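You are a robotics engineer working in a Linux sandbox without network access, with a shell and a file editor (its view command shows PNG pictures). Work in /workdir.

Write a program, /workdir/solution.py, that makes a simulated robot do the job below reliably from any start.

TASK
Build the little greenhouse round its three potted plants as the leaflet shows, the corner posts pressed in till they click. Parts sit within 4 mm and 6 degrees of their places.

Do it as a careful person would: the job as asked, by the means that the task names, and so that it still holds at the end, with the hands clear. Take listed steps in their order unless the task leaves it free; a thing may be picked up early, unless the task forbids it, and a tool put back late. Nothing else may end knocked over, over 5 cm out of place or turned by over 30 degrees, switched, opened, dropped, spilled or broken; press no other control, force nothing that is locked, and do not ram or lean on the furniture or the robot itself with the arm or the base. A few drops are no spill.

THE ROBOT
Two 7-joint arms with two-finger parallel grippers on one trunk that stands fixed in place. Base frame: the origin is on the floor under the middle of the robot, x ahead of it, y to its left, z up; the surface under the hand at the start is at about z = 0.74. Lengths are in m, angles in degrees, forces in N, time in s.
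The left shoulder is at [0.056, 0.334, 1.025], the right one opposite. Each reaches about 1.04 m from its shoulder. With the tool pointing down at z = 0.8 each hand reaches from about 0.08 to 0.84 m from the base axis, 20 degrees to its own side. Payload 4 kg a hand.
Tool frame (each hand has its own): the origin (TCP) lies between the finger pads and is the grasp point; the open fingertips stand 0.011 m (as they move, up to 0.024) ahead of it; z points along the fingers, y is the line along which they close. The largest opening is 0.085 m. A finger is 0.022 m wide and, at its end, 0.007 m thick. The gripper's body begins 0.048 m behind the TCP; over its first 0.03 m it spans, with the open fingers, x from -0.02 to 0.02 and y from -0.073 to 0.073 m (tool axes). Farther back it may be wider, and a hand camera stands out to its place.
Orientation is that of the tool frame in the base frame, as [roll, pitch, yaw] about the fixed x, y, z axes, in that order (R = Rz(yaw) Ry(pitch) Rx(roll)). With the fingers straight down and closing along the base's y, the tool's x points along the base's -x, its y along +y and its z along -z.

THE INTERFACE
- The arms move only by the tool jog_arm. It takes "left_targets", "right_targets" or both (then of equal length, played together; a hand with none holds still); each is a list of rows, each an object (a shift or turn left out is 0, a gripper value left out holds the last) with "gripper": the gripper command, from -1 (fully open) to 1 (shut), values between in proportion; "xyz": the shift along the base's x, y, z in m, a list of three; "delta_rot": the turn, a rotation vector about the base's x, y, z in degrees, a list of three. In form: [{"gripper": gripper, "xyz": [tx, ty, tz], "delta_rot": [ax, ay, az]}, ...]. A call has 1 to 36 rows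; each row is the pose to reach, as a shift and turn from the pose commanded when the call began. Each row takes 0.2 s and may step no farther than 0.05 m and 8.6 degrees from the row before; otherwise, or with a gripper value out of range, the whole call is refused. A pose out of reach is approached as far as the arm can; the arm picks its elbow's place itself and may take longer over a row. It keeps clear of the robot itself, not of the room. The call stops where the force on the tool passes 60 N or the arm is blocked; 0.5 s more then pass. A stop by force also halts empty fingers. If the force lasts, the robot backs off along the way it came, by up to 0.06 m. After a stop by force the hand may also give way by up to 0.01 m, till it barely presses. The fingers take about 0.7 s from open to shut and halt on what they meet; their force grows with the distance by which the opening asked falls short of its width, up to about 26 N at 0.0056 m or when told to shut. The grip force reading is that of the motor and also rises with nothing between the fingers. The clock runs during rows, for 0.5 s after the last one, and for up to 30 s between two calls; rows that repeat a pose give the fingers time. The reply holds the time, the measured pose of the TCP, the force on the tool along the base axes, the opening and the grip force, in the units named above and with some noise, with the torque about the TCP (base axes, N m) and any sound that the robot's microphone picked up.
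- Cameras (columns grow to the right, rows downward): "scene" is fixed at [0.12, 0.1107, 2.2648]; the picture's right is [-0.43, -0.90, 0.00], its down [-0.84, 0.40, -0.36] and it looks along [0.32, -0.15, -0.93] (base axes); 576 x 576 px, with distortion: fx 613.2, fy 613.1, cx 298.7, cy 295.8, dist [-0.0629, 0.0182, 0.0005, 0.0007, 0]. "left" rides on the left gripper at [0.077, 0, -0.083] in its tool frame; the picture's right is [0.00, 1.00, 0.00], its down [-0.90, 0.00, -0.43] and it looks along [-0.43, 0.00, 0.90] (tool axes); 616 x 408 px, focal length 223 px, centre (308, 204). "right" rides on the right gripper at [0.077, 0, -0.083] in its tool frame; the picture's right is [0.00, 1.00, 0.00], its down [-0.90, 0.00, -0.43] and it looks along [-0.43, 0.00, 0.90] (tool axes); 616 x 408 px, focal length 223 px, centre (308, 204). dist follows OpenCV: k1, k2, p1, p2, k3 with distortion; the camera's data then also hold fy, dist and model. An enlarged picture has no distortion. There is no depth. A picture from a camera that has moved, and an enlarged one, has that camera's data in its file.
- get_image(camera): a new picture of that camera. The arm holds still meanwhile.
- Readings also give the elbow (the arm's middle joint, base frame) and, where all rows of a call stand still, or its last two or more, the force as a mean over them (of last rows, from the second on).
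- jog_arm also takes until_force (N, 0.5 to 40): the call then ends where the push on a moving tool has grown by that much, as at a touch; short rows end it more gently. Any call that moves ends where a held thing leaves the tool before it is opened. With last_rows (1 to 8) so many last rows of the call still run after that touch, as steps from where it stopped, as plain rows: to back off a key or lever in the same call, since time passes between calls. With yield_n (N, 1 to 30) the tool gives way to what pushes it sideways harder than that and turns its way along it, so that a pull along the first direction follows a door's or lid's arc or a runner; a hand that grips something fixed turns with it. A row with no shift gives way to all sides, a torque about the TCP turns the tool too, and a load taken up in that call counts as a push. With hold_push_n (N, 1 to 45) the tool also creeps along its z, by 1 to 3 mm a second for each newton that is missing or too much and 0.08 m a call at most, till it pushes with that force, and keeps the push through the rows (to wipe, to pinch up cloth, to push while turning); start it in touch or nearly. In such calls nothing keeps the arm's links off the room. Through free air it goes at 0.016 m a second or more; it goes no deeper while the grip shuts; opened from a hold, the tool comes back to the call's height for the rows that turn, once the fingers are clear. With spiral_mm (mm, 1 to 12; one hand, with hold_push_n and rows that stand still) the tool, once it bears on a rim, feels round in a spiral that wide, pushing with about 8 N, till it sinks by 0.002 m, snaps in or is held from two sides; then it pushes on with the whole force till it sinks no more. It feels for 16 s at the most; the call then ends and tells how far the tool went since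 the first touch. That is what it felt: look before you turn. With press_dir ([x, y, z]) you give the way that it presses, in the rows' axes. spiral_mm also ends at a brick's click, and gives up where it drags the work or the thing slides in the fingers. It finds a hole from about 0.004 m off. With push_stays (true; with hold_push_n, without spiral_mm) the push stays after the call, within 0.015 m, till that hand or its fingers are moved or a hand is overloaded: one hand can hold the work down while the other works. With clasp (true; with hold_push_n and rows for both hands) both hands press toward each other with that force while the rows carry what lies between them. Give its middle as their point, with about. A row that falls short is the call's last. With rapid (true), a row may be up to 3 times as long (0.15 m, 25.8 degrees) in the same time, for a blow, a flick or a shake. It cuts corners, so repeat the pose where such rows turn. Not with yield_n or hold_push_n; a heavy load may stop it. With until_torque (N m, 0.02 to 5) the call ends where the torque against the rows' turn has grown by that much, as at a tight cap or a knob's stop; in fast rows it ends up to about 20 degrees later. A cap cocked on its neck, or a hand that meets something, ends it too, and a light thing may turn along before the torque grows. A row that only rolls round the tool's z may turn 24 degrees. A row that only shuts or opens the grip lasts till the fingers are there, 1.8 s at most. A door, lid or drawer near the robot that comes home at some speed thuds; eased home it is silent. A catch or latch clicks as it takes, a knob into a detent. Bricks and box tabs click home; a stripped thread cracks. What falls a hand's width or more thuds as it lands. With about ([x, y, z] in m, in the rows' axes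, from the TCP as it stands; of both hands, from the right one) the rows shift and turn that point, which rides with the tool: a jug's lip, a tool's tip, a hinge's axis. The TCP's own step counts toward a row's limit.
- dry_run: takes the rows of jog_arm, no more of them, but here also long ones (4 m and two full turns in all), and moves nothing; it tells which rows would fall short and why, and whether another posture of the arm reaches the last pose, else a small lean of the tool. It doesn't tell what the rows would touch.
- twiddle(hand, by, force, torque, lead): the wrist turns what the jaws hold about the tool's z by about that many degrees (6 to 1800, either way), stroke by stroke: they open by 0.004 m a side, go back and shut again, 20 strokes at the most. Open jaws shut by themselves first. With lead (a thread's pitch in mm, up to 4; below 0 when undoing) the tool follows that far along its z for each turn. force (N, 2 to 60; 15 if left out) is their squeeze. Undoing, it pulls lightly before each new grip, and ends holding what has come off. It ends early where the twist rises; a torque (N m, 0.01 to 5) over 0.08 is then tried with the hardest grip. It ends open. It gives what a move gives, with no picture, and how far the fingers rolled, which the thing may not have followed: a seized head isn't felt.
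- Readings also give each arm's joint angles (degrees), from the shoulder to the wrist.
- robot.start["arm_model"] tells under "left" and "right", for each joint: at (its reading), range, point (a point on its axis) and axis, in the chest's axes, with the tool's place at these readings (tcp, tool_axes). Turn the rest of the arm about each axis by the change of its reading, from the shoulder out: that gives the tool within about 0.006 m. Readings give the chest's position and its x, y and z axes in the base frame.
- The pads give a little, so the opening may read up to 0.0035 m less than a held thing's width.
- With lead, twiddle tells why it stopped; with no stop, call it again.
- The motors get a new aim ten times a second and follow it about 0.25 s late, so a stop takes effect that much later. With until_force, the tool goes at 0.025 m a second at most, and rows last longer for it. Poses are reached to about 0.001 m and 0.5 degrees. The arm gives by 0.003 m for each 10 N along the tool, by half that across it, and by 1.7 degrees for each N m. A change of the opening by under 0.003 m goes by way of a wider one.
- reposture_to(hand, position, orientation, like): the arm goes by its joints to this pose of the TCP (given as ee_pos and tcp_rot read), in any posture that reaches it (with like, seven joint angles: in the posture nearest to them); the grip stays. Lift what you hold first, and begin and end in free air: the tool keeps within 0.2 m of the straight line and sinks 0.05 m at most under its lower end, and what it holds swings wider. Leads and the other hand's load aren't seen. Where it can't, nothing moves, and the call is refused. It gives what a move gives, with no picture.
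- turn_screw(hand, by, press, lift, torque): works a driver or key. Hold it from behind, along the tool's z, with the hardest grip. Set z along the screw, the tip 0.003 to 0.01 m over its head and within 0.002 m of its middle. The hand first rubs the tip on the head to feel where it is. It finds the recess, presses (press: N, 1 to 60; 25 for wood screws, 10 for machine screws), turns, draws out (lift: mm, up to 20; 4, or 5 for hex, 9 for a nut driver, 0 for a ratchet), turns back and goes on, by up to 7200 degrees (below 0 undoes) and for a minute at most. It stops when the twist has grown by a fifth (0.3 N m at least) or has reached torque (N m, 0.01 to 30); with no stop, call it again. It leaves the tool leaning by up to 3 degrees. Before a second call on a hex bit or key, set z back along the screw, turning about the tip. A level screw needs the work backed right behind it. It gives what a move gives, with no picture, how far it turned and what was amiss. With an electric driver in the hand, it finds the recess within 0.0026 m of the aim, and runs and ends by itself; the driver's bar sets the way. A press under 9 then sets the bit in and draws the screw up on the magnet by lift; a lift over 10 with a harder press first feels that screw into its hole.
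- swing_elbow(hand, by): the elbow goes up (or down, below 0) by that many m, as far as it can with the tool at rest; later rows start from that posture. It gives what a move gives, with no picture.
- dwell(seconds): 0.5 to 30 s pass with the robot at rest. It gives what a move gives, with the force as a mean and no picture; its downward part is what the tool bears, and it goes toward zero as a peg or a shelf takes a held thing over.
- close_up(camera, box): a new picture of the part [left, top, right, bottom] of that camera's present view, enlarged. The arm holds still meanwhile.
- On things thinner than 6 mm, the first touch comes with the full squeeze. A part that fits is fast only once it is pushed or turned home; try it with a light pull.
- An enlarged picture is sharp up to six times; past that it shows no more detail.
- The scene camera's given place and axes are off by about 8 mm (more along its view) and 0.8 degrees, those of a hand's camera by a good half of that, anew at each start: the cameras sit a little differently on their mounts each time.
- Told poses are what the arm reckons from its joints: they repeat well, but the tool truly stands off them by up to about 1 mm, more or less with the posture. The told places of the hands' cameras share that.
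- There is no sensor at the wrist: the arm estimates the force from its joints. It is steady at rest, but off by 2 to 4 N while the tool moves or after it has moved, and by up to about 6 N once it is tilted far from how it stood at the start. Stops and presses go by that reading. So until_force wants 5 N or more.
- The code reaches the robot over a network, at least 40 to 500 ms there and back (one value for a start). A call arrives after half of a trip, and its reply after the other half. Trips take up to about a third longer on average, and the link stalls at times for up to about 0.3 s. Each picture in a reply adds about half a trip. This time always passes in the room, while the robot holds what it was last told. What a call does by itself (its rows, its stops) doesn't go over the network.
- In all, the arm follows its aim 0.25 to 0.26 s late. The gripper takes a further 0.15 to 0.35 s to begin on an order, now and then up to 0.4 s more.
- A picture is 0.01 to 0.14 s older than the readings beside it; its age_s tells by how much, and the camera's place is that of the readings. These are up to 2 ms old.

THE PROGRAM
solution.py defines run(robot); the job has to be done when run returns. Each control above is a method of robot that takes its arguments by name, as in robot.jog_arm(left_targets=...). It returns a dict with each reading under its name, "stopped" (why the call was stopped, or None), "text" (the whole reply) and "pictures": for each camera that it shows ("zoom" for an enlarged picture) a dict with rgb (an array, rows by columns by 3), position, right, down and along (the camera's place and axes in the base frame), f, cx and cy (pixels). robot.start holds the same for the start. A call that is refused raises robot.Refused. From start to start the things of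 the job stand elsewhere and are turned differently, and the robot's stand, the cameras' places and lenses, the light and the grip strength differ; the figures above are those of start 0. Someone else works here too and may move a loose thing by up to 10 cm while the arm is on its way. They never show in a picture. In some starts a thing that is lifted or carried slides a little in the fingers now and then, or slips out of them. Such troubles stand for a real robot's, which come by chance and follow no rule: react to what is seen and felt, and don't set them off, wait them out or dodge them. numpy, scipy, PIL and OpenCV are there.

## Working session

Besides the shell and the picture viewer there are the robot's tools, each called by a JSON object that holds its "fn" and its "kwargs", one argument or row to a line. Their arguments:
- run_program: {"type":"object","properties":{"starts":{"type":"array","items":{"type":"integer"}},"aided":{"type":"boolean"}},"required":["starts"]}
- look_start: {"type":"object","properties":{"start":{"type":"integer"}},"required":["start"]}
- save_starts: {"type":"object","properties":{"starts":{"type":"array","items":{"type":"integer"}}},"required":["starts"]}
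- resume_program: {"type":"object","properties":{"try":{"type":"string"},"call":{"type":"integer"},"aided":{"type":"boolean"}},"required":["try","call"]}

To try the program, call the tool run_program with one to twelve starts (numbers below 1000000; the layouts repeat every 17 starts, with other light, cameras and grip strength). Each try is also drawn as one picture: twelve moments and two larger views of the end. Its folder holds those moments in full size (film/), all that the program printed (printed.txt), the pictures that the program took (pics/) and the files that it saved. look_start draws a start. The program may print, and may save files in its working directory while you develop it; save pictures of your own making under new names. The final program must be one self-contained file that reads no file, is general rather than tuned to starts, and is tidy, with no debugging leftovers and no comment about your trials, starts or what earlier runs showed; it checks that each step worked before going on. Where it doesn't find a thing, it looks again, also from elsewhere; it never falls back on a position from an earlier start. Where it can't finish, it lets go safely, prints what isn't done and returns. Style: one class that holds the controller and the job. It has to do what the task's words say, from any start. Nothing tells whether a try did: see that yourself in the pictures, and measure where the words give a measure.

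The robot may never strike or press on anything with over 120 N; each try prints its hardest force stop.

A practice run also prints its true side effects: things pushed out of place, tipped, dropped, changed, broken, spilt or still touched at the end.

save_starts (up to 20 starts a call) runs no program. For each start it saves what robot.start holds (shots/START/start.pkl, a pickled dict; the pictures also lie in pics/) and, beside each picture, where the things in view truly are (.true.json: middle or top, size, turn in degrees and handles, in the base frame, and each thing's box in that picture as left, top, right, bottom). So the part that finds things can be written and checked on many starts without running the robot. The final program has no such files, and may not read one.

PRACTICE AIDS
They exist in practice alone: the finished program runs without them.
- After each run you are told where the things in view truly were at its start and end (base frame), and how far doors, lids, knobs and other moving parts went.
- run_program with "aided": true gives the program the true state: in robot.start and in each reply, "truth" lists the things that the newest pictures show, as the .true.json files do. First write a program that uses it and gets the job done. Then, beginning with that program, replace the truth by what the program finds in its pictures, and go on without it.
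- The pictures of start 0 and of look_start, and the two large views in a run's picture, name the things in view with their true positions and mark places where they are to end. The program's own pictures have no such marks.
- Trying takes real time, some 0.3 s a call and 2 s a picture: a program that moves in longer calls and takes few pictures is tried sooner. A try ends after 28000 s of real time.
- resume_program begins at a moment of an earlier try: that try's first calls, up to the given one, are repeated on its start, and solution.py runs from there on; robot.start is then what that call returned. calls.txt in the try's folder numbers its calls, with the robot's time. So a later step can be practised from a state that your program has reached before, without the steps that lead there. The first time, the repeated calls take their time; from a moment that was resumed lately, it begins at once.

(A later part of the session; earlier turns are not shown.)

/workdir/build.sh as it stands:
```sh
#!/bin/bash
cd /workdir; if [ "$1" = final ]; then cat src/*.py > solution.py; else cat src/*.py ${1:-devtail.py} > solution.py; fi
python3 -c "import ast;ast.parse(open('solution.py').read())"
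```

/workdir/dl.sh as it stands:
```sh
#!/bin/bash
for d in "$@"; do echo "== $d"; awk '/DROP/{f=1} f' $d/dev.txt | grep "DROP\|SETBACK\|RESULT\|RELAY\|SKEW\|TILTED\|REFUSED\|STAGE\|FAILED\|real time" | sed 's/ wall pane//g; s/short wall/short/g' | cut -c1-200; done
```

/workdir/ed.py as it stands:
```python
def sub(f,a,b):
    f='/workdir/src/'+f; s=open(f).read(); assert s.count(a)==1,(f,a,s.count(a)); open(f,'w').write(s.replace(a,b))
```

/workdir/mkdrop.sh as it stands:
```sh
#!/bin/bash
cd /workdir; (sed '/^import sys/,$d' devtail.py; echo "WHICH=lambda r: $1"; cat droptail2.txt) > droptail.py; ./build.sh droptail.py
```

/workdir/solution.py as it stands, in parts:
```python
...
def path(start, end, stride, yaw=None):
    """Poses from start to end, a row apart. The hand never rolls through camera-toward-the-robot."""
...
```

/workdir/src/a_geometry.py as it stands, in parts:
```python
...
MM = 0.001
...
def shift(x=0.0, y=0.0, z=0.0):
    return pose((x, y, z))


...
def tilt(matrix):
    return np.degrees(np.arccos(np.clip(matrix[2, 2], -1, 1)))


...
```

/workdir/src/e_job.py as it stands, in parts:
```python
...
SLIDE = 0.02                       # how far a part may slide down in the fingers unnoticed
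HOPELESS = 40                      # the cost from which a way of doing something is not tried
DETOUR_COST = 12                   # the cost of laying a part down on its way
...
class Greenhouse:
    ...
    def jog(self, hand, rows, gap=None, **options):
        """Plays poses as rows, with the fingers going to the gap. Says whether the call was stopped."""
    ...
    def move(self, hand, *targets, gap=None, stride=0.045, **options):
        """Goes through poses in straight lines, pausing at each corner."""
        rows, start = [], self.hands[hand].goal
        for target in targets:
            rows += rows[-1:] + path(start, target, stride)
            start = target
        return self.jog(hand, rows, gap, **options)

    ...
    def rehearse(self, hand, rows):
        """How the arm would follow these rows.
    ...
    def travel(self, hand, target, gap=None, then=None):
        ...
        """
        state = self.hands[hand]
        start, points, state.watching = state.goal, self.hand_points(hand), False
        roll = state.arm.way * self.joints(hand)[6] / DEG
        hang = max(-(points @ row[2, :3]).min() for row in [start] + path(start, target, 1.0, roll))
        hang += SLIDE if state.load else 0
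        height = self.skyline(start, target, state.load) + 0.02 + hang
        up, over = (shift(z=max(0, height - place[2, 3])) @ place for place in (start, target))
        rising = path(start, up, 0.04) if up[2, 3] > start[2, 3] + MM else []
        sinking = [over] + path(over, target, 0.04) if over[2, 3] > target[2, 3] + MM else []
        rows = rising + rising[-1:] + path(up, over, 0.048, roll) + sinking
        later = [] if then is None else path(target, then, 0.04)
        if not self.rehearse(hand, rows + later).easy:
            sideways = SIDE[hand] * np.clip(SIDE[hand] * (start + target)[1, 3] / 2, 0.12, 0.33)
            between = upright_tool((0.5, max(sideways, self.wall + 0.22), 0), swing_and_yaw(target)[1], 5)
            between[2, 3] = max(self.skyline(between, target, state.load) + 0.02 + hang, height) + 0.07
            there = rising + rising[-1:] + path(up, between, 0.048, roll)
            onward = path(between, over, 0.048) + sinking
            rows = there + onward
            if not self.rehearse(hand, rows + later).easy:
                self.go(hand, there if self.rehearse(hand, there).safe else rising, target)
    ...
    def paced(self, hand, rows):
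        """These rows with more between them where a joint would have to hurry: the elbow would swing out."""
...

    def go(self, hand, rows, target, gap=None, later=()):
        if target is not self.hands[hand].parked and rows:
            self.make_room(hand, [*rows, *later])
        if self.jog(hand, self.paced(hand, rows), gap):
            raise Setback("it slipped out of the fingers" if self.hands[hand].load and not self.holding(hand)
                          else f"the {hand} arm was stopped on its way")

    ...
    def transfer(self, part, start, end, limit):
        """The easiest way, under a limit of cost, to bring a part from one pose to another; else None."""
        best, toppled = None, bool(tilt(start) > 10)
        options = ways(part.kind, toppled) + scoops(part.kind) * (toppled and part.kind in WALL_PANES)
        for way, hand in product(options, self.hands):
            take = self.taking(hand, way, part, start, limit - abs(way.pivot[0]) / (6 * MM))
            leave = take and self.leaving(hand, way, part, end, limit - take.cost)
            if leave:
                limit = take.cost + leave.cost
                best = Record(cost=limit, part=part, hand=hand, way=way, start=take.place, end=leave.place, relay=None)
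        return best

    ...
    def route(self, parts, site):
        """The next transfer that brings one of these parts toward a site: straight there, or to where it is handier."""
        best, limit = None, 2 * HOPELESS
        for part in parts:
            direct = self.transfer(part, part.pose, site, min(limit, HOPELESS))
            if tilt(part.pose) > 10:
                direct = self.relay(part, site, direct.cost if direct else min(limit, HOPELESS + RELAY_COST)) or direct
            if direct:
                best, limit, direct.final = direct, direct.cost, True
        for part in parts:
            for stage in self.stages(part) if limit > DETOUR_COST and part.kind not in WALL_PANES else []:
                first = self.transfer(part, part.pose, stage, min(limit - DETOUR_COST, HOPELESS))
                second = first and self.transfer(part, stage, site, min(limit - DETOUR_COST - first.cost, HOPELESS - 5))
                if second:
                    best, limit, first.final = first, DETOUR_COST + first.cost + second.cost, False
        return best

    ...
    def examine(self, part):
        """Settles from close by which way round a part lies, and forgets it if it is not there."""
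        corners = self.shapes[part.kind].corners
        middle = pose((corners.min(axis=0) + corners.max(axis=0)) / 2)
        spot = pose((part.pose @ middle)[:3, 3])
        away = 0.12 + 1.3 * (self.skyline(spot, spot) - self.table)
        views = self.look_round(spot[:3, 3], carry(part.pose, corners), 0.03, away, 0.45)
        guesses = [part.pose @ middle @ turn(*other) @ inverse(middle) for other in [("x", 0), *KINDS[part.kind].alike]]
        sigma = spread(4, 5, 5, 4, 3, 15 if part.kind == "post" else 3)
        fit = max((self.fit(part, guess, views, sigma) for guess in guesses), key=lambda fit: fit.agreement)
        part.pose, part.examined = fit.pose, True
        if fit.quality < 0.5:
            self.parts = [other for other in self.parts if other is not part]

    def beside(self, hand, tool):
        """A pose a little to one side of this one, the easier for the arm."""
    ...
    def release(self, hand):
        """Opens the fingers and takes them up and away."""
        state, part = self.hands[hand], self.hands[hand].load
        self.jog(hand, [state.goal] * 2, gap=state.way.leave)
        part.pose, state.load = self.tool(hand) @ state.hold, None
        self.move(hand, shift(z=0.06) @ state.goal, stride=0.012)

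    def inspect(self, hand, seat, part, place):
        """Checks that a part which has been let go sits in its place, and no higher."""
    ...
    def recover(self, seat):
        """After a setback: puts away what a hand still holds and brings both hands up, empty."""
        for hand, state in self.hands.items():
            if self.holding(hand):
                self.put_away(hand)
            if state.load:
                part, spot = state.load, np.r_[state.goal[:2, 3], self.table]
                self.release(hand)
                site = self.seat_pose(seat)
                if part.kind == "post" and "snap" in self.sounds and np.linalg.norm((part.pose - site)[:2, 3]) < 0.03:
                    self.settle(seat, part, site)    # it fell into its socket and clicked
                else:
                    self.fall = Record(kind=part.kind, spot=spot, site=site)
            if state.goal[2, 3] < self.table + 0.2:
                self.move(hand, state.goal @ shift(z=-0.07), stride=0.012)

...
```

```bash
cd /workdir; python3 - <<'E'
from ed import sub
f='e_job.py'
sub(f,'''        rising = path(start, up, 0.04) if up[2, 3] > start[2, 3] + MM else []
''','''        rising = path(start, up, 0.04) if up[2, 3] > start[2, 3] + MM else []
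        if not self.rehearse(hand, rising).safe:    # the arm may not reach so high; it goes on from where it gets to
            self.go(hand, rising, target, may_fall_short=True)
            up, rising = state.goal, []
''')
sub(f,'''    def go(self, hand, rows, target, gap=None, later=()):
        if target''','''    def go(self, hand, rows, target, gap=None, later=(), may_fall_short=False):
        """Plays rows through free air, with the other arm out of their way and out of that of the later ones."""
        if target''')
sub(f,'''        if self.jog(hand, self.paced(hand, rows), gap):
''','''        if self.jog(hand, self.paced(hand, rows), gap) and (self.reading["stopped"] or not may_fall_short):
''')
sub(f,'''        self.move(hand, shift(z=0.06) @ state.goal, stride=0.012)

    def inspect''','''        self.move(hand, shift(z=np.clip(self.table + 0.27 - state.goal[2, 3], 0, 0.06)) @ state.goal, stride=0.012)

    def inspect''')
sub(f,'''                    self.fall = Record(kind=part.kind, spot=spot, site=site)
''','''                    self.fall = Record(kind=part.kind, spot=spot, site=site)
                    self.forget(part)
''')
sub(f,'''            self.parts = [other for other in self.parts if other is not part]

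    def beside''','''            self.forget(part)

    def forget(self, part):
        self.parts = [other for other in self.parts if other is not part]

    def beside''')
sub(f,'bool(tilt(start) > 10)','bool(tilt(start) > TOPPLED)')
sub(f,'if tilt(part.pose) > 10:','if tilt(part.pose) > TOPPLED:')
sub(f,'''HOPELESS = 40 ''','''TOPPLED = 5                        # the tilt from which a part may be taken by an edge
HOPELESS = 40 ''')
E
./build.sh final; awk 'length>124{print FILENAME": "FNR": "length}' solution.py; sed -n 1,58p src/a_geometry.py; cat t9.py; python3 -m pyflakes solution.py 2>&1 | head
```

```text
"""Builds the little greenhouse: pots, posts, wall panes, roof frame, roof panes, ridge cap.

Every part has a small 3-D model. The hand cameras are calibrated on the slate base; parts are
found by colour and then measured by fitting the model's edges to enlarged pictures.
"""
from contextlib import suppress
from functools import lru_cache
from itertools import permutations, product
from types import SimpleNamespace as Record

import cv2
import numpy as np
from scipy.linalg import block_diag
from scipy.ndimage import gaussian_filter, maximum_filter1d
from scipy.optimize import least_squares
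from scipy.spatial import ConvexHull
from scipy.spatial.transform import Rotation

MM = 0.001
DEG = np.pi / 180
UP = np.array([0.0, 0.0, 1.0])


# ---------------------------------------------------------------- rigid poses (4 x 4)

def pose(position=(0, 0, 0), rotation=None):
    matrix = np.eye(4)
    matrix[:3, 3] = position
    if rotation is not None:
        matrix[:3, :3] = rotation
    return matrix


def shift(x=0.0, y=0.0, z=0.0):
    return pose((x, y, z))


def spin(vector):
    """Rotation matrix of a rotation vector in radians."""
    return cv2.Rodrigues(np.array(vector, float))[0]


def rotvec(rotation):
    return Rotation.from_matrix(rotation).as_rotvec()


def turn(axis, degrees):
    return pose(rotation=spin(np.eye(3)["xyz".index(axis)] * degrees * DEG))


def inverse(matrix):
    return pose(-matrix[:3, :3].T @ matrix[:3, 3], matrix[:3, :3].T)


def carry(matrix, points):
    return np.asarray(points) @ matrix[:3, :3].T + matrix[:3, 3]


# offline planner test on true layouts
from t3 import *
def world(s):
    start=pickle.load(open(f'shots/{s}/start.pkl','rb')); g=Greenhouse(Record(start=start)); L=layout(s)
    post=np.mean([t['centre'] for t in L if t['name']=='corner post'],0)
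    bx=round((post[0]-.108-.575)/.05)*.05+.575; by=round((post[1]-.295+.015)/.05)*.05-.015
    g.base=Record(kind='base',pose=shift(bx,by,.762)@turn('z',-90),placed=True,plant=None); g.parts=[g.base]; g.set_wall(by-.625)
    for t in L:
        k=KIND.get(t['name'])
        if k and k!='base':
            c=g.shapes[k].corners; mid=(c.min(0)+c.max(0))/2; R=turn('z',t['yaw'])
            if t['tilt']>30: R=R@(turn('y',80.3) if k=='pot' else turn('x',49))
            g.parts.append(Record(kind=k,pose=pose(t['centre'])@R@pose(-mid),placed=False,plant=t['name'][7:] if k=='pot' else None))
    f=f'v/parts{s}.pkl'
    if os.path.exists(f):
        for k,T,pl in pickle.load(open(f,'rb')):
            for p in g.parts:
                if p.kind==k and p.plant==pl and tilt(T)>30: p.pose=T
    return g
def one(s):
    g=world(s); out=[]; t=time.time()
    for seat in g.seats:
      while not seat.part:
        try: p=g.plan(seat)
        except Setback as e:
            out.append(f'{seat.name}: FAIL'); p=Record(part=[q for q in g.parts if q.kind==seat.kind and not q.placed and q.plant==seat.plant][0],end=g.seat_pose(seat),final=True)
        else:
            a,b=p.start@p.way.grasp,p.end@p.way.grasp
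            if p.cost>6 or not p.final or tilt(p.start)>20: out.append(f"{seat.name} {p.hand[0].upper()}{p.cost:.0f}({tilt(p.way.grasp@DOWN):.0f}) y{swing_and_yaw(a)[1]:.0f}>{swing_and_yaw(b)[1]:.0f} t{tilt(a@DOWN):.0f}>{tilt(b@DOWN):.0f}"+(' RELAY' if p.relay else '')+('' if p.final else f' STAGE {p.end[:3,3]}')+';')
        p.part.pose=p.end
        if p.final: p.part.placed=True; seat.part=p.part
    return f'{s} {g.base.pose[:2,3]} {time.time()-t:.0f}s '+' '.join(out)
if __name__=='__main__':
    from multiprocessing import Pool
    for r in Pool(2).imap(one,[int(a) for a in sys.argv[1:]] or range(17)): print(r,flush=True)
python3.13: No module named pyflakes
```

```bash
cd /workdir; ./build.sh; timeout 560 python3 t9.py | cut -c1-260; ./mkdrop.sh "[r.integers(3,7),r.integers(9,11),r.integers(11,15)]"; cp -r src bak/src038
```

```text
0 [ 0.675 -0.015] 3s far wall pane L8(45) y-90>-90 t45>45;
1 [ 0.625 -0.015] 4s potted white ghost plant R7(45) y86>90 t35>45; near roof pane R11(30) y-153>27 t30>15;
2 [ 0.575 -0.015] 1s 
3 [0.625 0.085] 1s 
4 [ 0.625 -0.015] 1s 
5 [0.575 0.085] 1s near roof pane R11(30) y-143>27 t30>15;
6 [0.625 0.085] 1s 
7 [ 0.625 -0.015] 1s 
8 [ 0.675 -0.015] 2s far wall pane L8(45) y-90>-90 t45>45;
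9 [ 0.625 -0.015] 1s 
10 [0.625 0.085] 32s potted ruby houseleek R8(90) y-88>-43 t11>11 STAGE [0.454 0.004 0.757]; potted ruby houseleek R6(45) y-42>0 t35>45; near roof pane R2(22) y-28>-28 t22>22 STAGE [0.475 0.035 0.74 ]; ridge cap L7(12) y-72>-90 t49>12;
11 [0.575 0.085] 25s potted ruby houseleek R8(90) y-96>-51 t9>9 STAGE [0.408 0.158 0.758]; potted ruby houseleek R6(45) y-52>0 t36>45;
12 [ 0.675 -0.015] 52s potted golden sedum R8(90) y-99>-54 t10>10 STAGE [ 0.509 -0.091  0.757]; potted golden sedum R7(45) y-54>60 t35>45; far wall pane L8(45) y-90>-90 t45>45;
13 [0.575 0.035] 1s 
14 [0.625 0.135] 1s 
15 [0.675 0.085] 2s roof frame R9(30) y90>90 t30>30;
16 [0.675 0.085] 2s roof frame R18(30) y86>90 t30>30;
```

{"fn": "run_program", "kwargs": {
  "starts": [410,411,412,413,414,415,416,417,421,422],
  "aided": true
}}

```text
start 410: the program ran to its end; ended at 1132 s after 582 calls; force stops 0; side effects: none; picture: runs/038_start410/film.png
truly, at the start (base frame, m): potted ruby houseleek middle [0.362, -0.147, 0.773], turned 16.0 degrees; potted white ghost plant middle [0.446, -0.096, 0.774], turned 68.0 degrees; potted golden sedum middle [0.382, -0.3, 0.783], turned 3.0 degrees; long wall pane middle [0.576, 0.294, 0.795], turned -93.0 degrees; long wall pane middle [0.626, 0.292, 0.795], turned -93.0 degrees; short wall pane middle [0.53, 0.367, 0.795], turned -93.0 degrees; short wall pane middle [0.523, 0.227, 0.795], turned -93.0 degrees; roof frame middle [0.686, -0.388, 0.77], turned -79.0 degrees; roof pane middle [0.45, 0.337, 0.764], turned 86.0 degrees; roof pane middle [0.51, -0.305, 0.766], turned -90.0 degrees; ridge cap middle [0.349, 0.127, 0.754], turned -90.0 degrees; corner post middle [0.685, 0.379, 0.809], turned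 -93.0 degrees; corner post middle [0.682, 0.319, 0.809], turned -93.0 degrees; corner post middle [0.679, 0.259, 0.809], turned -93.0 degrees; corner post middle [0.676, 0.199, 0.809], turned -93.0 degrees; slate base middle [0.575, -0.015, 0.756], turned -90.0 degrees
truly, at the end (base frame, m): potted ruby houseleek middle [0.575, 0.045, 0.795], turned 16.0 degrees; potted white ghost plant middle [0.575, -0.015, 0.796], turned 13.0 degrees; potted golden sedum middle [0.575, -0.076, 0.796], turned 34.0 degrees; long wall pane middle [0.63, -0.016, 0.808], turned 90.0 degrees; long wall pane middle [0.521, -0.016, 0.808], turned 90.0 degrees; short wall pane middle [0.576, 0.084, 0.808], turned 180.0 degrees; short wall pane middle [0.576, -0.115, 0.808], turned 180.0 degrees; roof frame middle [0.575, -0.015, 0.879], turned 90.0 degrees; roof pane middle [0.457, 0.331, 0.764], turned 87.0 degrees; roof pane middle [0.537, -0.014, 0.887], turned -90.0 degrees; ridge cap middle [0.349, 0.127, 0.754], turned -90.0 degrees; corner post middle [0.63, 0.085, 0.806], turned -90.0 degrees; corner post middle [0.63, -0.115, 0.806], turned -90.0 degrees; corner post middle [0.52, -0.115, 0.806], turned -90.0 degrees; corner post middle [0.52, 0.085, 0.806], turned 90.0 degrees; slate base middle [0.575, -0.015, 0.756], turned -90.0 degrees
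near left post ok 1
near wall pane ok 1
far roof pane ok 1

start 411: the program ran to its end; ended at 1092 s after 581 calls; force stops 0; side effects: none; picture: runs/038_start411/film.png
truly, at the start (base frame, m): potted ruby houseleek middle [0.525, -0.358, 0.773], turned -78.0 degrees; potted white ghost plant middle [0.48, 0.029, 0.774], turned -93.0 degrees; potted golden sedum middle [0.443, -0.183, 0.783], turned 104.0 degrees; long wall pane middle [0.629, 0.38, 0.795], turned -90.0 degrees; long wall pane middle [0.679, 0.38, 0.795], turned -90.0 degrees; short wall pane middle [0.579, 0.45, 0.795], turned -90.0 degrees; short wall pane middle [0.579, 0.31, 0.795], turned -90.0 degrees; roof frame middle [0.734, -0.276, 0.771], turned 169.0 degrees; roof pane middle [0.515, 0.38, 0.766], turned -90.0 degrees; roof pane middle [0.56, -0.205, 0.766], turned -90.0 degrees; ridge cap middle [0.451, 0.312, 0.765], turned -98.0 degrees; corner post middle [0.733, 0.47, 0.809], turned -90.0 degrees; corner post middle [0.733, 0.41, 0.809], turned -90.0 degrees; corner post middle [0.733, 0.35, 0.809], turned -90.0 degrees; corner post middle [0.733, 0.29, 0.809], turned -90.0 degrees; greenhouse roof board middle [0.595, -0.205, 0.748], turned -90.0 degrees
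truly, at the end (base frame, m): potted ruby houseleek middle [0.624, 0.145, 0.795], turned -18.0 degrees; potted white ghost plant middle [0.625, 0.085, 0.796], turned -153.0 degrees; potted golden sedum middle [0.626, 0.025, 0.796], turned -166.0 degrees; long wall pane middle [0.57, 0.085, 0.808], turned 90.0 degrees; long wall pane middle [0.681, 0.084, 0.809], turned 90.0 degrees; short wall pane middle [0.626, 0.185, 0.808], turned 0.0 degrees; short wall pane middle [0.625, -0.016, 0.808], turned -180.0 degrees; roof frame middle [0.625, 0.085, 0.879], turned -90.0 degrees; roof pane middle [0.515, 0.38, 0.766], turned -90.0 degrees; roof pane middle [0.56, -0.205, 0.766], turned -90.0 degrees; ridge cap middle [0.451, 0.312, 0.765], turned -98.0 degrees; corner post middle [0.68, -0.015, 0.806], turned -90.0 degrees; corner post middle [0.57, 0.185, 0.806], turned -90.0 degrees; corner post middle [0.68, 0.185, 0.806], turned -90.0 degrees; corner post middle [0.57, -0.015, 0.806], turned -90.0 degrees; slate base middle [0.625, 0.085, 0.756], turned -90.0 degrees
far left post ok 1
far wall pane ok 1
roof frame ok 1

start 412: the program ran to its end; ended at 987 s after 431 calls; force stops 0; side effects: none; picture: runs/038_start412/film.png
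truly, at the start (base frame, m): potted ruby houseleek middle [0.443, -0.279, 0.782], turned 128.0 degrees; potted white ghost plant middle [0.474, 0.0, 0.774], turned 48.0 degrees; potted golden sedum middle [0.474, -0.094, 0.774], turned 6.0 degrees; long wall pane middle [0.629, 0.28, 0.795], turned -90.0 degrees; long wall pane middle [0.679, 0.28, 0.795], turned -90.0 degrees; short wall pane middle [0.579, 0.35, 0.795], turned -90.0 degrees; short wall pane middle [0.579, 0.21, 0.795], turned -90.0 degrees; roof frame middle [0.672, -0.366, 0.771], turned 85.0 degrees; roof pane middle [0.515, 0.28, 0.766], turned -90.0 degrees; roof pane middle [0.56, -0.305, 0.766], turned -90.0 degrees; ridge cap middle [0.452, 0.28, 0.765], turned -90.0 degrees; corner post middle [0.733, 0.37, 0.809], turned -90.0 degrees; corner post middle [0.733, 0.31, 0.809], turned -90.0 degrees; corner post middle [0.733, 0.25, 0.809], turned -90.0 degrees; corner post middle [0.733, 0.19, 0.809], turned -90.0 degrees; greenhouse pane board middle [0.595, 0.28, 0.755], turned -90.0 degrees
truly, at the end (base frame, m): potted ruby houseleek middle [0.625, 0.044, 0.795], turned -172.0 degrees; potted white ghost plant middle [0.625, -0.015, 0.796], turned 108.0 degrees; potted golden sedum middle [0.624, -0.075, 0.796], turned -54.0 degrees; long wall pane middle [0.629, 0.28, 0.795], turned -90.0 degrees; long wall pane middle [0.678, 0.28, 0.795], turned -90.0 degrees; short wall pane middle [0.579, 0.35, 0.795], turned -90.0 degrees; short wall pane middle [0.579, 0.21, 0.795], turned -90.0 degrees; roof frame middle [0.672, -0.366, 0.771], turned 85.0 degrees; roof pane middle [0.515, 0.28, 0.766], turned -90.0 degrees; roof pane middle [0.56, -0.305, 0.766], turned -90.0 degrees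; ridge cap middle [0.452, 0.28, 0.765], turned -90.0 degrees; corner post middle [0.68, 0.085, 0.806], turned -90.0 degrees; corner post middle [0.57, -0.115, 0.806], turned -90.0 degrees; corner post middle [0.694, 0.293, 0.758], turned 180.0 degrees; corner post middle [0.68, -0.115, 0.806], turned -90.0 degrees; greenhouse pane board middle [0.595, 0.28, 0.755], turned -90.0 degrees
far left post ok 1
near left post LOST 4

start 413: the program ran to its end; ended at 1007 s after 667 calls; force stops 0; side effects: none; picture: runs/038_start413/film.png
truly, at the start (base frame, m): potted ruby houseleek middle [0.395, -0.315, 0.782], turned 17.0 degrees; potted white ghost plant middle [0.707, 0.084, 0.774], turned -55.0 degrees; potted golden sedum middle [0.416, 0.095, 0.774], turned -33.0 degrees; long wall pane middle [0.579, 0.38, 0.795], turned -90.0 degrees; long wall pane middle [0.629, 0.38, 0.795], turned -90.0 degrees; short wall pane middle [0.529, 0.45, 0.795], turned -90.0 degrees; short wall pane middle [0.529, 0.31, 0.795], turned -90.0 degrees; roof frame middle [0.635, -0.205, 0.771], turned -90.0 degrees; roof pane middle [0.465, 0.38, 0.766], turned -90.0 degrees; roof pane middle [0.514, -0.348, 0.759], turned 97.0 degrees; ridge cap middle [0.402, 0.38, 0.765], turned -90.0 degrees; corner post middle [0.683, 0.47, 0.809], turned -90.0 degrees; corner post middle [0.683, 0.41, 0.809], turned -90.0 degrees; corner post middle [0.683, 0.35, 0.809], turned -90.0 degrees; corner post middle [0.683, 0.29, 0.809], turned -90.0 degrees; greenhouse roof board middle [0.545, -0.205, 0.748], turned -90.0 degrees
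truly, at the end (base frame, m): potted ruby houseleek middle [0.575, 0.145, 0.795], turned -73.0 degrees; potted white ghost plant middle [0.575, 0.085, 0.796], turned 7.0 degrees; potted golden sedum middle [0.575, 0.026, 0.796], turned 26.0 degrees; long wall pane middle [0.629, 0.084, 0.808], turned 90.0 degrees; long wall pane middle [0.519, 0.084, 0.808], turned 90.0 degrees; short wall pane middle [0.575, -0.014, 0.808], turned 0.0 degrees; short wall pane middle [0.574, 0.185, 0.808], turned 0.0 degrees; roof frame middle [0.575, 0.085, 0.879], turned -90.0 degrees; roof pane middle [0.537, 0.085, 0.887], turned -90.0 degrees; roof pane middle [0.613, 0.086, 0.887], turned -90.0 degrees; ridge cap middle [0.575, 0.085, 0.904], turned 90.0 degrees; corner post middle [0.52, 0.185, 0.806], turned -89.0 degrees; corner post middle [0.63, -0.015, 0.806], turned -90.0 degrees; corner post middle [0.63, 0.185, 0.806], turned -90.0 degrees; corner post middle [0.52, -0.015, 0.806], turned -90.0 degrees; slate base middle [0.575, 0.085, 0.756], turned -90.0 degrees
far left post ok 1
far wall pane ok 1
ridge cap ok 1

start 414: the program ran to its end; ended at 1127 s after 632 calls; force stops 0; side effects: none; picture: runs/038_start414/film.png
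truly, at the start (base frame, m): potted ruby houseleek middle [0.445, -0.296, 0.782], turned -118.0 degrees; potted white ghost plant middle [0.457, 0.005, 0.774], turned 49.0 degrees; potted golden sedum middle [0.473, 0.135, 0.774], turned -119.0 degrees; long wall pane middle [0.628, 0.389, 0.795], turned -92.0 degrees; long wall pane middle [0.678, 0.387, 0.795], turned -92.0 degrees; short wall pane middle [0.58, 0.461, 0.795], turned -92.0 degrees; short wall pane middle [0.575, 0.321, 0.795], turned -92.0 degrees; roof frame middle [0.734, -0.283, 0.771], turned 159.0 degrees; roof pane middle [0.514, 0.393, 0.766], turned -92.0 degrees; roof pane middle [0.56, -0.205, 0.766], turned -90.0 degrees; ridge cap middle [0.451, 0.395, 0.765], turned -92.0 degrees; corner post middle [0.735, 0.475, 0.809], turned -92.0 degrees; corner post middle [0.733, 0.415, 0.809], turned -92.0 degrees; corner post middle [0.73, 0.355, 0.809], turned -92.0 degrees; corner post middle [0.728, 0.295, 0.809], turned -92.0 degrees; greenhouse pane board middle [0.594, 0.39, 0.755], turned -92.0 degrees
truly, at the end (base frame, m): potted ruby houseleek middle [0.625, 0.145, 0.795], turned -58.0 degrees; potted white ghost plant middle [0.625, 0.085, 0.796], turned -11.0 degrees; potted golden sedum middle [0.625, 0.025, 0.796], turned -59.0 degrees; long wall pane middle [0.68, 0.085, 0.808], turned -90.0 degrees; long wall pane middle [0.571, 0.084, 0.808], turned 90.0 degrees; short wall pane middle [0.625, -0.016, 0.808], turned -180.0 degrees; short wall pane middle [0.626, 0.185, 0.808], turned 180.0 degrees; roof frame middle [0.626, 0.085, 0.879], turned -90.0 degrees; roof pane middle [0.588, 0.085, 0.887], turned -90.0 degrees; roof pane middle [0.664, 0.085, 0.887],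 turned -90.0 degrees; ridge cap middle [0.449, 0.395, 0.765], turned -92.0 degrees; corner post middle [0.68, 0.185, 0.806], turned -90.0 degrees; corner post middle [0.57, 0.185, 0.806], turned -90.0 degrees; corner post middle [0.57, -0.015, 0.806], turned 90.0 degrees; corner post middle [0.68, -0.015, 0.806], turned -90.0 degrees; slate base middle [0.625, 0.085, 0.756], turned -90.0 degrees
near right post ok 1
far wall pane ok 1
near roof pane ok 1

start 415: the program ran to its end; ended at 1128 s after 630 calls; force stops 0; side effects: none; picture: runs/038_start415/film.png
truly, at the start (base frame, m): potted ruby houseleek middle [0.434, -0.336, 0.782], turned -23.0 degrees; potted white ghost plant middle [0.694, -0.202, 0.783], turned 91.0 degrees; potted golden sedum middle [0.462, -0.086, 0.774], turned 149.0 degrees; long wall pane middle [0.629, 0.28, 0.795], turned -90.0 degrees; long wall pane middle [0.679, 0.28, 0.795], turned -90.0 degrees; short wall pane middle [0.579, 0.35, 0.795], turned -90.0 degrees; short wall pane middle [0.579, 0.21, 0.795], turned -90.0 degrees; roof frame middle [0.744, -0.375, 0.771], turned 176.0 degrees; roof pane middle [0.515, 0.28, 0.766], turned -90.0 degrees; roof pane middle [0.567, -0.254, 0.765], turned 94.0 degrees; ridge cap middle [0.452, 0.28, 0.765], turned -90.0 degrees; corner post middle [0.733, 0.37, 0.809], turned -90.0 degrees; corner post middle [0.733, 0.31, 0.809], turned -90.0 degrees; corner post middle [0.733, 0.25, 0.809], turned -90.0 degrees; corner post middle [0.733, 0.19, 0.809], turned -90.0 degrees; greenhouse pane board middle [0.595, 0.28, 0.755], turned -90.0 degrees
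truly, at the end (base frame, m): potted ruby houseleek middle [0.625, 0.045, 0.795], turned 67.0 degrees; potted white ghost plant middle [0.625, -0.015, 0.796], turned 151.0 degrees; potted golden sedum middle [0.625, -0.075, 0.796], turned 89.0 degrees; long wall pane middle [0.57, -0.016, 0.808], turned -90.0 degrees; long wall pane middle [0.68, -0.015, 0.808], turned 90.0 degrees; short wall pane middle [0.626, -0.116, 0.808], turned -180.0 degrees; short wall pane middle [0.626, 0.084, 0.808], turned 0.0 degrees; roof frame middle [0.625, -0.015, 0.879], turned -90.0 degrees; roof pane middle [0.587, -0.015, 0.887], turned -90.0 degrees; roof pane middle [0.663, -0.013, 0.887], turned 90.0 degrees; ridge cap middle [0.452, 0.28, 0.765], turned -90.0 degrees; corner post middle [0.57, 0.085, 0.806], turned -90.0 degrees; corner post middle [0.68, 0.085, 0.806], turned -90.0 degrees; corner post middle [0.57, -0.115, 0.806], turned -90.0 degrees; corner post middle [0.68, -0.115, 0.806], turned -90.0 degrees; slate base middle [0.625, -0.015, 0.756], turned -90.0 degrees
near left post ok 1
near wall pane ok 2
near roof pane ok 1

start 416: the program ran to its end; ended at 1560 s after 878 calls; force stops 0; side effects: none; picture: runs/038_start416/film.png
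truly, at the start (base frame, m): potted ruby houseleek middle [0.502, -0.345, 0.782], turned -66.0 degrees; potted white ghost plant middle [0.506, -0.027, 0.774], turned 95.0 degrees; potted golden sedum middle [0.526, -0.233, 0.783], turned -5.0 degrees; long wall pane middle [0.679, 0.28, 0.795], turned -90.0 degrees; long wall pane middle [0.729, 0.28, 0.795], turned -90.0 degrees; short wall pane middle [0.629, 0.35, 0.795], turned -90.0 degrees; short wall pane middle [0.629, 0.21, 0.795], turned -90.0 degrees; roof frame middle [0.735, -0.305, 0.771], turned -90.0 degrees; roof pane middle [0.545, 0.23, 0.765], turned 88.0 degrees; roof pane middle [0.61, -0.305, 0.766], turned -90.0 degrees; ridge cap middle [0.468, 0.259, 0.754], turned -95.0 degrees; corner post middle [0.783, 0.37, 0.809], turned -90.0 degrees; corner post middle [0.783, 0.31, 0.809], turned -90.0 degrees; corner post middle [0.783, 0.25, 0.809], turned -90.0 degrees; corner post middle [0.783, 0.19, 0.809], turned -90.0 degrees; slate base middle [0.675, -0.015, 0.756], turned -90.0 degrees
truly, at the end (base frame, m): potted ruby houseleek middle [0.675, 0.044, 0.795], turned -6.0 degrees; potted white ghost plant middle [0.675, -0.015, 0.796], turned 35.0 degrees; potted golden sedum middle [0.675, -0.076, 0.796], turned -35.0 degrees; long wall pane middle [0.619, 0.212, 0.772], turned -90.0 degrees; long wall pane middle [0.73, -0.016, 0.808], turned -90.0 degrees; short wall pane middle [0.675, 0.084, 0.808], turned 0.0 degrees; short wall pane middle [0.675, -0.115, 0.808], turned 180.0 degrees; roof frame middle [0.675, -0.015, 0.879], turned -90.0 degrees; roof pane middle [0.713, -0.013, 0.887], turned 90.0 degrees; roof pane middle [0.637, -0.013, 0.887], turned -90.0 degrees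; ridge cap middle [0.675, -0.014, 0.904], turned -90.0 degrees; corner post middle [0.62, -0.115, 0.806], turned -90.0 degrees; corner post middle [0.62, 0.085, 0.806], turned -90.0 degrees; corner post middle [0.73, 0.085, 0.806], turned -90.0 degrees; corner post middle [0.73, -0.115, 0.806], turned -90.0 degrees; slate base middle [0.675, -0.015, 0.756], turned -90.0 degrees
far right post ok 1
far wall pane ok 1
near wall pane LOST 4
ridge cap ok 1

start 417: the program ran to its end; ended at 1923 s after 967 calls; force stops 0; side effects: none; picture: runs/038_start417/film.png
truly, at the start (base frame, m): potted ruby houseleek middle [0.478, -0.119, 0.773], turned -173.0 degrees; potted white ghost plant middle [0.471, -0.391, 0.783], turned 117.0 degrees; potted golden sedum middle [0.436, -0.301, 0.783], turned -2.0 degrees; long wall pane middle [0.627, 0.282, 0.795], turned -91.0 degrees; long wall pane middle [0.677, 0.281, 0.795], turned -91.0 degrees; short wall pane middle [0.579, 0.353, 0.795], turned -91.0 degrees; short wall pane middle [0.576, 0.213, 0.795], turned -91.0 degrees; roof frame middle [0.704, -0.314, 0.771], turned 94.0 degrees; roof pane middle [0.461, 0.044, 0.749], turned -72.0 degrees; roof pane middle [0.56, -0.305, 0.766], turned -90.0 degrees; ridge cap middle [0.516, 0.387, 0.759], turned 93.0 degrees; corner post middle [0.733, 0.37, 0.809], turned -91.0 degrees; corner post middle [0.732, 0.31, 0.809], turned -91.0 degrees; corner post middle [0.731, 0.25, 0.809], turned -91.0 degrees; corner post middle [0.729, 0.19, 0.809], turned -91.0 degrees; greenhouse pane board middle [0.593, 0.282, 0.755], turned -91.0 degrees
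truly, at the end (base frame, m): potted ruby houseleek middle [0.625, 0.044, 0.795], turned -173.0 degrees; potted white ghost plant middle [0.626, -0.014, 0.796], turned -4.0 degrees; potted golden sedum middle [0.625, -0.075, 0.796], turned -2.0 degrees; long wall pane middle [0.681, -0.015, 0.808], turned 90.0 degrees; long wall pane middle [0.42, -0.068, 0.741], turned 119.0 degrees; short wall pane middle [0.626, -0.115, 0.808], turned 180.0 degrees; short wall pane middle [0.626, 0.085, 0.808], turned 180.0 degrees; roof frame middle [0.625, -0.014, 0.879], turned -90.0 degrees; roof pane middle [0.587, -0.015, 0.887], turned -90.0 degrees; roof pane middle [0.663, -0.013, 0.887], turned -90.0 degrees; ridge cap middle [0.516, 0.387, 0.759], turned 93.0 degrees; corner post middle [0.68, 0.085, 0.806], turned 90.0 degrees; corner post middle [0.57, -0.115, 0.806], turned -90.0 degrees; corner post middle [0.57, 0.085, 0.806], turned -90.0 degrees; corner post middle [0.68, -0.115, 0.806], turned -90.0 degrees; slate base middle [0.625, -0.015, 0.756], turned -90.0 degrees
far left post ok 1
far wall pane ok 3
near wall pane LOST 4
near roof pane ok 1

start 421: the program ran to its end; ended at 1560 s after 814 calls; force stops 0; side effects: house ridge on the floor; picture: runs/038_start421/film.png
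truly, at the start (base frame, m): potted ruby houseleek middle [0.395, -0.374, 0.782], turned 140.0 degrees; potted white ghost plant middle [0.425, -0.068, 0.774], turned -116.0 degrees; potted golden sedum middle [0.493, -0.408, 0.774], turned -2.0 degrees; long wall pane middle [0.579, 0.33, 0.795], turned -90.0 degrees; long wall pane middle [0.629, 0.33, 0.795], turned -90.0 degrees; short wall pane middle [0.529, 0.4, 0.795], turned -90.0 degrees; short wall pane middle [0.529, 0.26, 0.795], turned -90.0 degrees; roof frame middle [0.635, -0.255, 0.771], turned -90.0 degrees; roof pane middle [0.465, 0.33, 0.766], turned -90.0 degrees; roof pane middle [0.441, -0.236, 0.758], turned 176.0 degrees; ridge cap middle [0.403, 0.106, 0.754], turned -62.0 degrees; corner post middle [0.683, 0.42, 0.809], turned -90.0 degrees; corner post middle [0.683, 0.36, 0.809], turned -90.0 degrees; corner post middle [0.683, 0.3, 0.809], turned -90.0 degrees; corner post middle [0.683, 0.24, 0.809], turned -90.0 degrees; greenhouse roof board middle [0.545, -0.255, 0.748], turned -90.0 degrees
truly, at the end (base frame, m): potted ruby houseleek middle [0.575, 0.095, 0.795], turned -130.0 degrees; potted white ghost plant middle [0.576, 0.035, 0.796], turned -176.0 degrees; potted golden sedum middle [0.576, -0.025, 0.796], turned -2.0 degrees; long wall pane middle [0.631, 0.034, 0.808], turned -90.0 degrees; long wall pane middle [0.453, 0.036, 0.754], turned -79.0 degrees; short wall pane middle [0.575, 0.135, 0.808], turned 0.0 degrees; short wall pane middle [0.575, -0.064, 0.808], turned 0.0 degrees; roof frame middle [0.575, 0.036, 0.879], turned 90.0 degrees; roof pane middle [0.381, 0.158, 0.749], turned -105.0 degrees; roof pane middle [0.441, -0.236, 0.758], turned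 175.0 degrees; ridge cap middle [0.444, 0.284, 0.011], turned -67.0 degrees; corner post middle [0.63, 0.135, 0.806], turned -90.0 degrees; corner post middle [0.63, -0.065, 0.806], turned -90.0 degrees; corner post middle [0.52, -0.065, 0.806], turned -90.0 degrees; corner post middle [0.52, 0.135, 0.806], turned -90.0 degrees; slate base middle [0.575, 0.035, 0.756], turned -90.0 degrees
near right post ok 1
near wall pane LOST 4
far roof pane LOST 4

start 422: the program ran to its end; ended at 1140 s after 682 calls; force stops 0; side effects: none; picture: runs/038_start422/film.png
truly, at the start (base frame, m): potted ruby houseleek middle [0.465, -0.379, 0.773], turned -62.0 degrees; potted white ghost plant middle [0.449, 0.205, 0.774], turned 138.0 degrees; potted golden sedum middle [0.483, 0.074, 0.774], turned -26.0 degrees; long wall pane middle [0.629, 0.43, 0.795], turned -90.0 degrees; long wall pane middle [0.679, 0.43, 0.795], turned -90.0 degrees; short wall pane middle [0.579, 0.5, 0.795], turned -90.0 degrees; short wall pane middle [0.579, 0.36, 0.795], turned -90.0 degrees; roof frame middle [0.758, -0.207, 0.771], turned -161.0 degrees; roof pane middle [0.515, 0.43, 0.766], turned -90.0 degrees; roof pane middle [0.516, -0.076, 0.764], turned 171.0 degrees; ridge cap middle [0.452, 0.43, 0.765], turned -90.0 degrees; corner post middle [0.733, 0.52, 0.809], turned -90.0 degrees; corner post middle [0.733, 0.46, 0.809], turned -90.0 degrees; corner post middle [0.733, 0.4, 0.809], turned -90.0 degrees; corner post middle [0.733, 0.34, 0.809], turned -90.0 degrees; greenhouse pane board middle [0.595, 0.43, 0.755], turned -90.0 degrees
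truly, at the end (base frame, m): potted ruby houseleek middle [0.625, 0.195, 0.795], turned 28.0 degrees; potted white ghost plant middle [0.625, 0.135, 0.796], turned 138.0 degrees; potted golden sedum middle [0.625, 0.075, 0.796], turned 34.0 degrees; long wall pane middle [0.569, 0.136, 0.809], turned 90.0 degrees; long wall pane middle [0.68, 0.135, 0.808], turned 90.0 degrees; short wall pane middle [0.625, 0.235, 0.808], turned 0.0 degrees; short wall pane middle [0.625, 0.035, 0.808], turned -180.0 degrees; roof frame middle [0.626, 0.135, 0.879], turned -90.0 degrees; roof pane middle [0.588, 0.135, 0.887], turned -90.0 degrees; roof pane middle [0.664, 0.133, 0.887], turned -90.0 degrees; ridge cap middle [0.626, 0.134, 0.904], turned -90.0 degrees; corner post middle [0.57, 0.235, 0.806], turned -90.0 degrees; corner post middle [0.57, 0.035, 0.806], turned -90.0 degrees; corner post middle [0.68, 0.235, 0.806], turned -90.0 degrees; corner post middle [0.68, 0.035, 0.806], turned -90.0 degrees; slate base middle [0.625, 0.135, 0.756], turned -90.0 degrees
far right post ok 1
near wall pane ok 1
ridge cap ok 1
```

```bash
cd /workdir; ./dl.sh runs/038_start412 runs/038_start416 runs/038_start417 runs/038_start421
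```

```text
== runs/038_start412
DROP at row 4 of 14
#168 t=328 SETBACK it slipped out of the fingers
TILTED [('corner pos', [0.694, 0.293, 0.758], 90)] FOUND [('post', [0.693, 0.313, 0.76], 91)]
RESULT far left post True 1
#262 t=523 SETBACK no hand can take it to its place
TILTED [('corner pos', [0.694, 0.293, 0.758], 90)] FOUND [('post', [0.692, 0.313, 0.759], 90)]
#318 t=658 SETBACK no hand can take it to its place
TILTED [('corner pos', [0.694, 0.293, 0.758], 90)] FOUND [('post', [0.692, 0.313, 0.759], 90)]
#374 t=804 SETBACK no hand can take it to its place
TILTED [('corner pos', [0.694, 0.293, 0.758], 90)] FOUND [('post', [0.692, 0.313, 0.759], 90)]
#430 t=954 SETBACK no hand can take it to its place
RESULT near left post False 4
real time 1514
== runs/038_start416
DROP at row 13 of 17
#150 t=264 SETBACK it slipped out of the fingers
TILTED [('corner pos', [0.672, -0.176, 0.763], 96)] FOUND [('post', [0.659, -0.191, 0.761], 95)]
#208 t=367 far right post: right cost 17.5 lean 90 yaw 51>0 from [ 699.1 -141.9  768.6]  RELAY at [ 2.  0. 30.] tool 6
RESULT far right post True 1
DROP at row 5 of 14
#375 t=656 SETBACK it slipped out of the fingers
TILTED [('long wall ', [0.618, 0.235, 0.772], 106)] FOUND [('long pane', [0.618, 0.235, 0.772], 106)]
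RESULT far True 1
#456 t=802 near: left cost 19.7 lean 90 yaw -8>90 from [662.5 233.8 784.7]  RELAY at [88.   0.  46.5] tool 47
#468 t=840 SETBACK it did not come up cleanly in the fingers
TILTED [('long wall ', [0.619, 0.23, 0.772], 106)] FOUND [('long pane', [0.619, 0.23, 0.772], 106)]
#517 t=923 near: left cost 19.7 lean 90 yaw -8>90 from [663.3 229.1 785. ]  RELAY at [88.   0.  26.2] tool 47
#530 t=963 SETBACK it did not come up cleanly in the fingers
TILTED [('long wall ', [0.618, 0.228, 0.771], 106)] FOUND [('long pane', [0.617, 0.227, 0.772], 106)]
#582 t=1045 near: left cost 19.7 lean 90 yaw -8>90 from [661.9 226.1 784.2]  RELAY at [88.  0.  6.] tool 47
#594 t=1080 SETBACK it did not come up cleanly in the fingers
TILTED [('long wall ', [0.618, 0.223, 0.771], 106)] FOUND [('long pane', [0.617, 0.223, 0.771], 106)]
#645 t=1158 near: left cost 20.0 lean 105 yaw -14>90 from [661.9 221.9 783.9]  RELAY at [88.   0.  46.5] tool 43
#659 t=1196 SETBACK it did not come up cleanly in the fingers
RESULT near False 4
TILTED [('long wall ', [0.619, 0.212, 0.772], 107)] FOUND [('long pane', [0.619, 0.212, 0.772], 107)]
DROP at row 8 of 17
#795 t=1420 SETBACK it slipped out of the fingers
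TILTED [('long wall ', [0.619, 0.212, 0.772], 107), ('roof pane', [0.713, -0.013, 0.887], 25), ('roof pane', [0.637, -0.014, 0.887], 25)] FOUND [('long pane', [0.619, 0.212, 0.773], 107)]
RESULT ridge cap True 1
real time 2363
== runs/038_start417
DROP at row 12 of 16
#170 t=327 SETBACK it slipped out of the fingers
TILTED [('corner pos', [0.661, 0.059, 0.771], 90)] FOUND [('post', [0.662, 0.039, 0.772], 91)]
#226 t=446 far left post: left cost 15.6 lean 90 yaw -88>0 from [660.  103.3 771.3]  RELAY at [-2.  0. 14.] tool 0
RESULT far left post True 1
DROP at row 20 of 40
#373 t=719 SETBACK it slipped out of the fingers
TILTED [('long wall ', [0.684, 0.118, 0.781], 29)] FOUND [('long pane', [0.684, 0.117, 0.781], 28)]
#429 t=823 far: right cost 18.3 lean 15 yaw -1>-90 from [682.8 140.1 739.4]  RELAY at [44.2  0.  86.5] tool 32
  REFUSED reposture_to it found no way there; nothing moved
#446 t=870 SETBACK the left arm could not change its posture
TILTED [('long wall ', [0.684, 0.118, 0.781], 28)] FOUND [('long pane', [0.684, 0.117, 0.781], 28)]
#505 t=979 far: left cost 18.5 lean 15 yaw 1>90 SKEW 20 from [682.9 139.5 739.5]  RELAY at [44.2  0.  86.5] tool 17
  REFUSED reposture_to it found no way there; nothing moved
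#529 t=1038 SETBACK the left arm could not change its posture
  REFUSED reposture_to it found no way there; nothing moved
TILTED [('long wall ', [0.445, -0.094, 0.817], 90), ('long wall ', [0.43, -0.067, 0.743], 88)] FOUND [('long pane', [0.513, -0.048, 0.829], 88)]
RESULT far True 3
#625 t=1253 SETBACK it was not found
TILTED [('long wall ', [0.43, -0.067, 0.743], 88)] FOUND [('long pane', [0.502, -0.057, 0.831], 79)]
#677 t=1354 SETBACK it was not found
TILTED [('long wall ', [0.43, -0.067, 0.743], 88)] FOUND [('long pane', [0.5, -0.049, 0.836], 85)]
#732 t=1459 SETBACK it was not found
TILTED [('long wall ', [0.43, -0.067, 0.743], 88)] FOUND [('long pane', [0.508, -0.037, 0.83], 92)]
#785 t=1558 SETBACK it was not found
RESULT near False 4
TILTED [('long wall ', [0.43, -0.067, 0.743], 88)] FOUND []
DROP at row 16 of 22
#890 t=1766 SETBACK it slipped out of the fingers
TILTED [('long wall ', [0.42, -0.068, 0.741], 90), ('roof pane', [0.587, -0.015, 0.887], 25), ('roof pane', [0.721, -0.136, 0.768], 61)] FOUND [('roof pane', [0.717, -0.124, 0.761], 119)]
RESULT near roof pane True 1
real time 2832
== runs/038_start421
DROP at row 3 of 19
#190 t=351 SETBACK it slipped out of the fingers
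TILTED [] FOUND []
RESULT near right post True 1
DROP at row 10 of 14
#375 t=668 SETBACK it slipped out of the fingers
TILTED [('long wall ', [0.454, 0.029, 0.754], 101), ('ridge cap', [0.444, 0.284, 0.011], 120)] FOUND [('long pane', [0.453, 0.029, 0.754], 102), ('cap', [0.83, 0.541, 0.746], 49)]
#427 t=776 near: left cost 21.4 lean 105 yaw 2>90 from [497.4  39.6 763.1]  RELAY at [88.  0.  6.] tool 46
#440 t=825 SETBACK it did not come up cleanly in the fingers
TILTED [('long wall ', [0.456, 0.028, 0.755], 101), ('ridge cap', [0.444, 0.284, 0.011], 120)] FOUND [('long pane', [0.455, 0.028, 0.754], 101)]
#490 t=916 near: left cost 22.8 lean 75 yaw -178>90 from [410.8  17.6 745.1]  RELAY at [88.  0. 87.] tool 47
#507 t=985 SETBACK it did not come up cleanly in the fingers
TILTED [('long wall ', [0.457, 0.029, 0.755], 101), ('ridge cap', [0.444, 0.284, 0.011], 120)] FOUND [('long pane', [0.456, 0.028, 0.754], 79)]
#558 t=1077 near: right cost 24.1 lean 90 yaw -164>-90 from [411.9  17.9 745.1]  RELAY at [88.   0.  46.5] tool 32
#573 t=1130 SETBACK it did not come up cleanly in the fingers
RESULT near False 4
TILTED [('long wall ', [0.456, 0.036, 0.755], 101), ('ridge cap', [0.444, 0.284, 0.011], 120)] FOUND [('long pane', [0.455, 0.036, 0.754], 78), ('cap', [0.83, 0.541, 0.747], 49)]
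DROP at row 10 of 18
#652 t=1280 SETBACK it slipped out of the fingers
TILTED [('long wall ', [0.453, 0.036, 0.754], 101), ('roof pane', [0.381, 0.158, 0.749], 175), ('ridge cap', [0.444, 0.284, 0.011], 120)] FOUND [('long pane', [0.453, 0.035, 0.754], 79)]
#705 t=1373 SETBACK it did not come up cleanly in the fingers
TILTED [('long wall ', [0.453, 0.036, 0.754], 101), ('roof pane', [0.381, 0.158, 0.749], 175), ('ridge cap', [0.444, 0.284, 0.011], 120)] FOUND [('long pane', [0.453, 0.035, 0.755], 79)]
#759 t=1467 SETBACK it did not come up cleanly in the fingers
TILTED [('long wall ', [0.453, 0.036, 0.754], 101), ('roof pane', [0.381, 0.158, 0.749], 175), ('ridge cap', [0.444, 0.284, 0.011], 120)] FOUND [('long pane', [0.453, 0.036, 0.754], 78), ('cap', [0.81
#811 t=1554 SETBACK it did not come up cleanly in the fingers
RESULT far roof pane False 4
real time 2433
```

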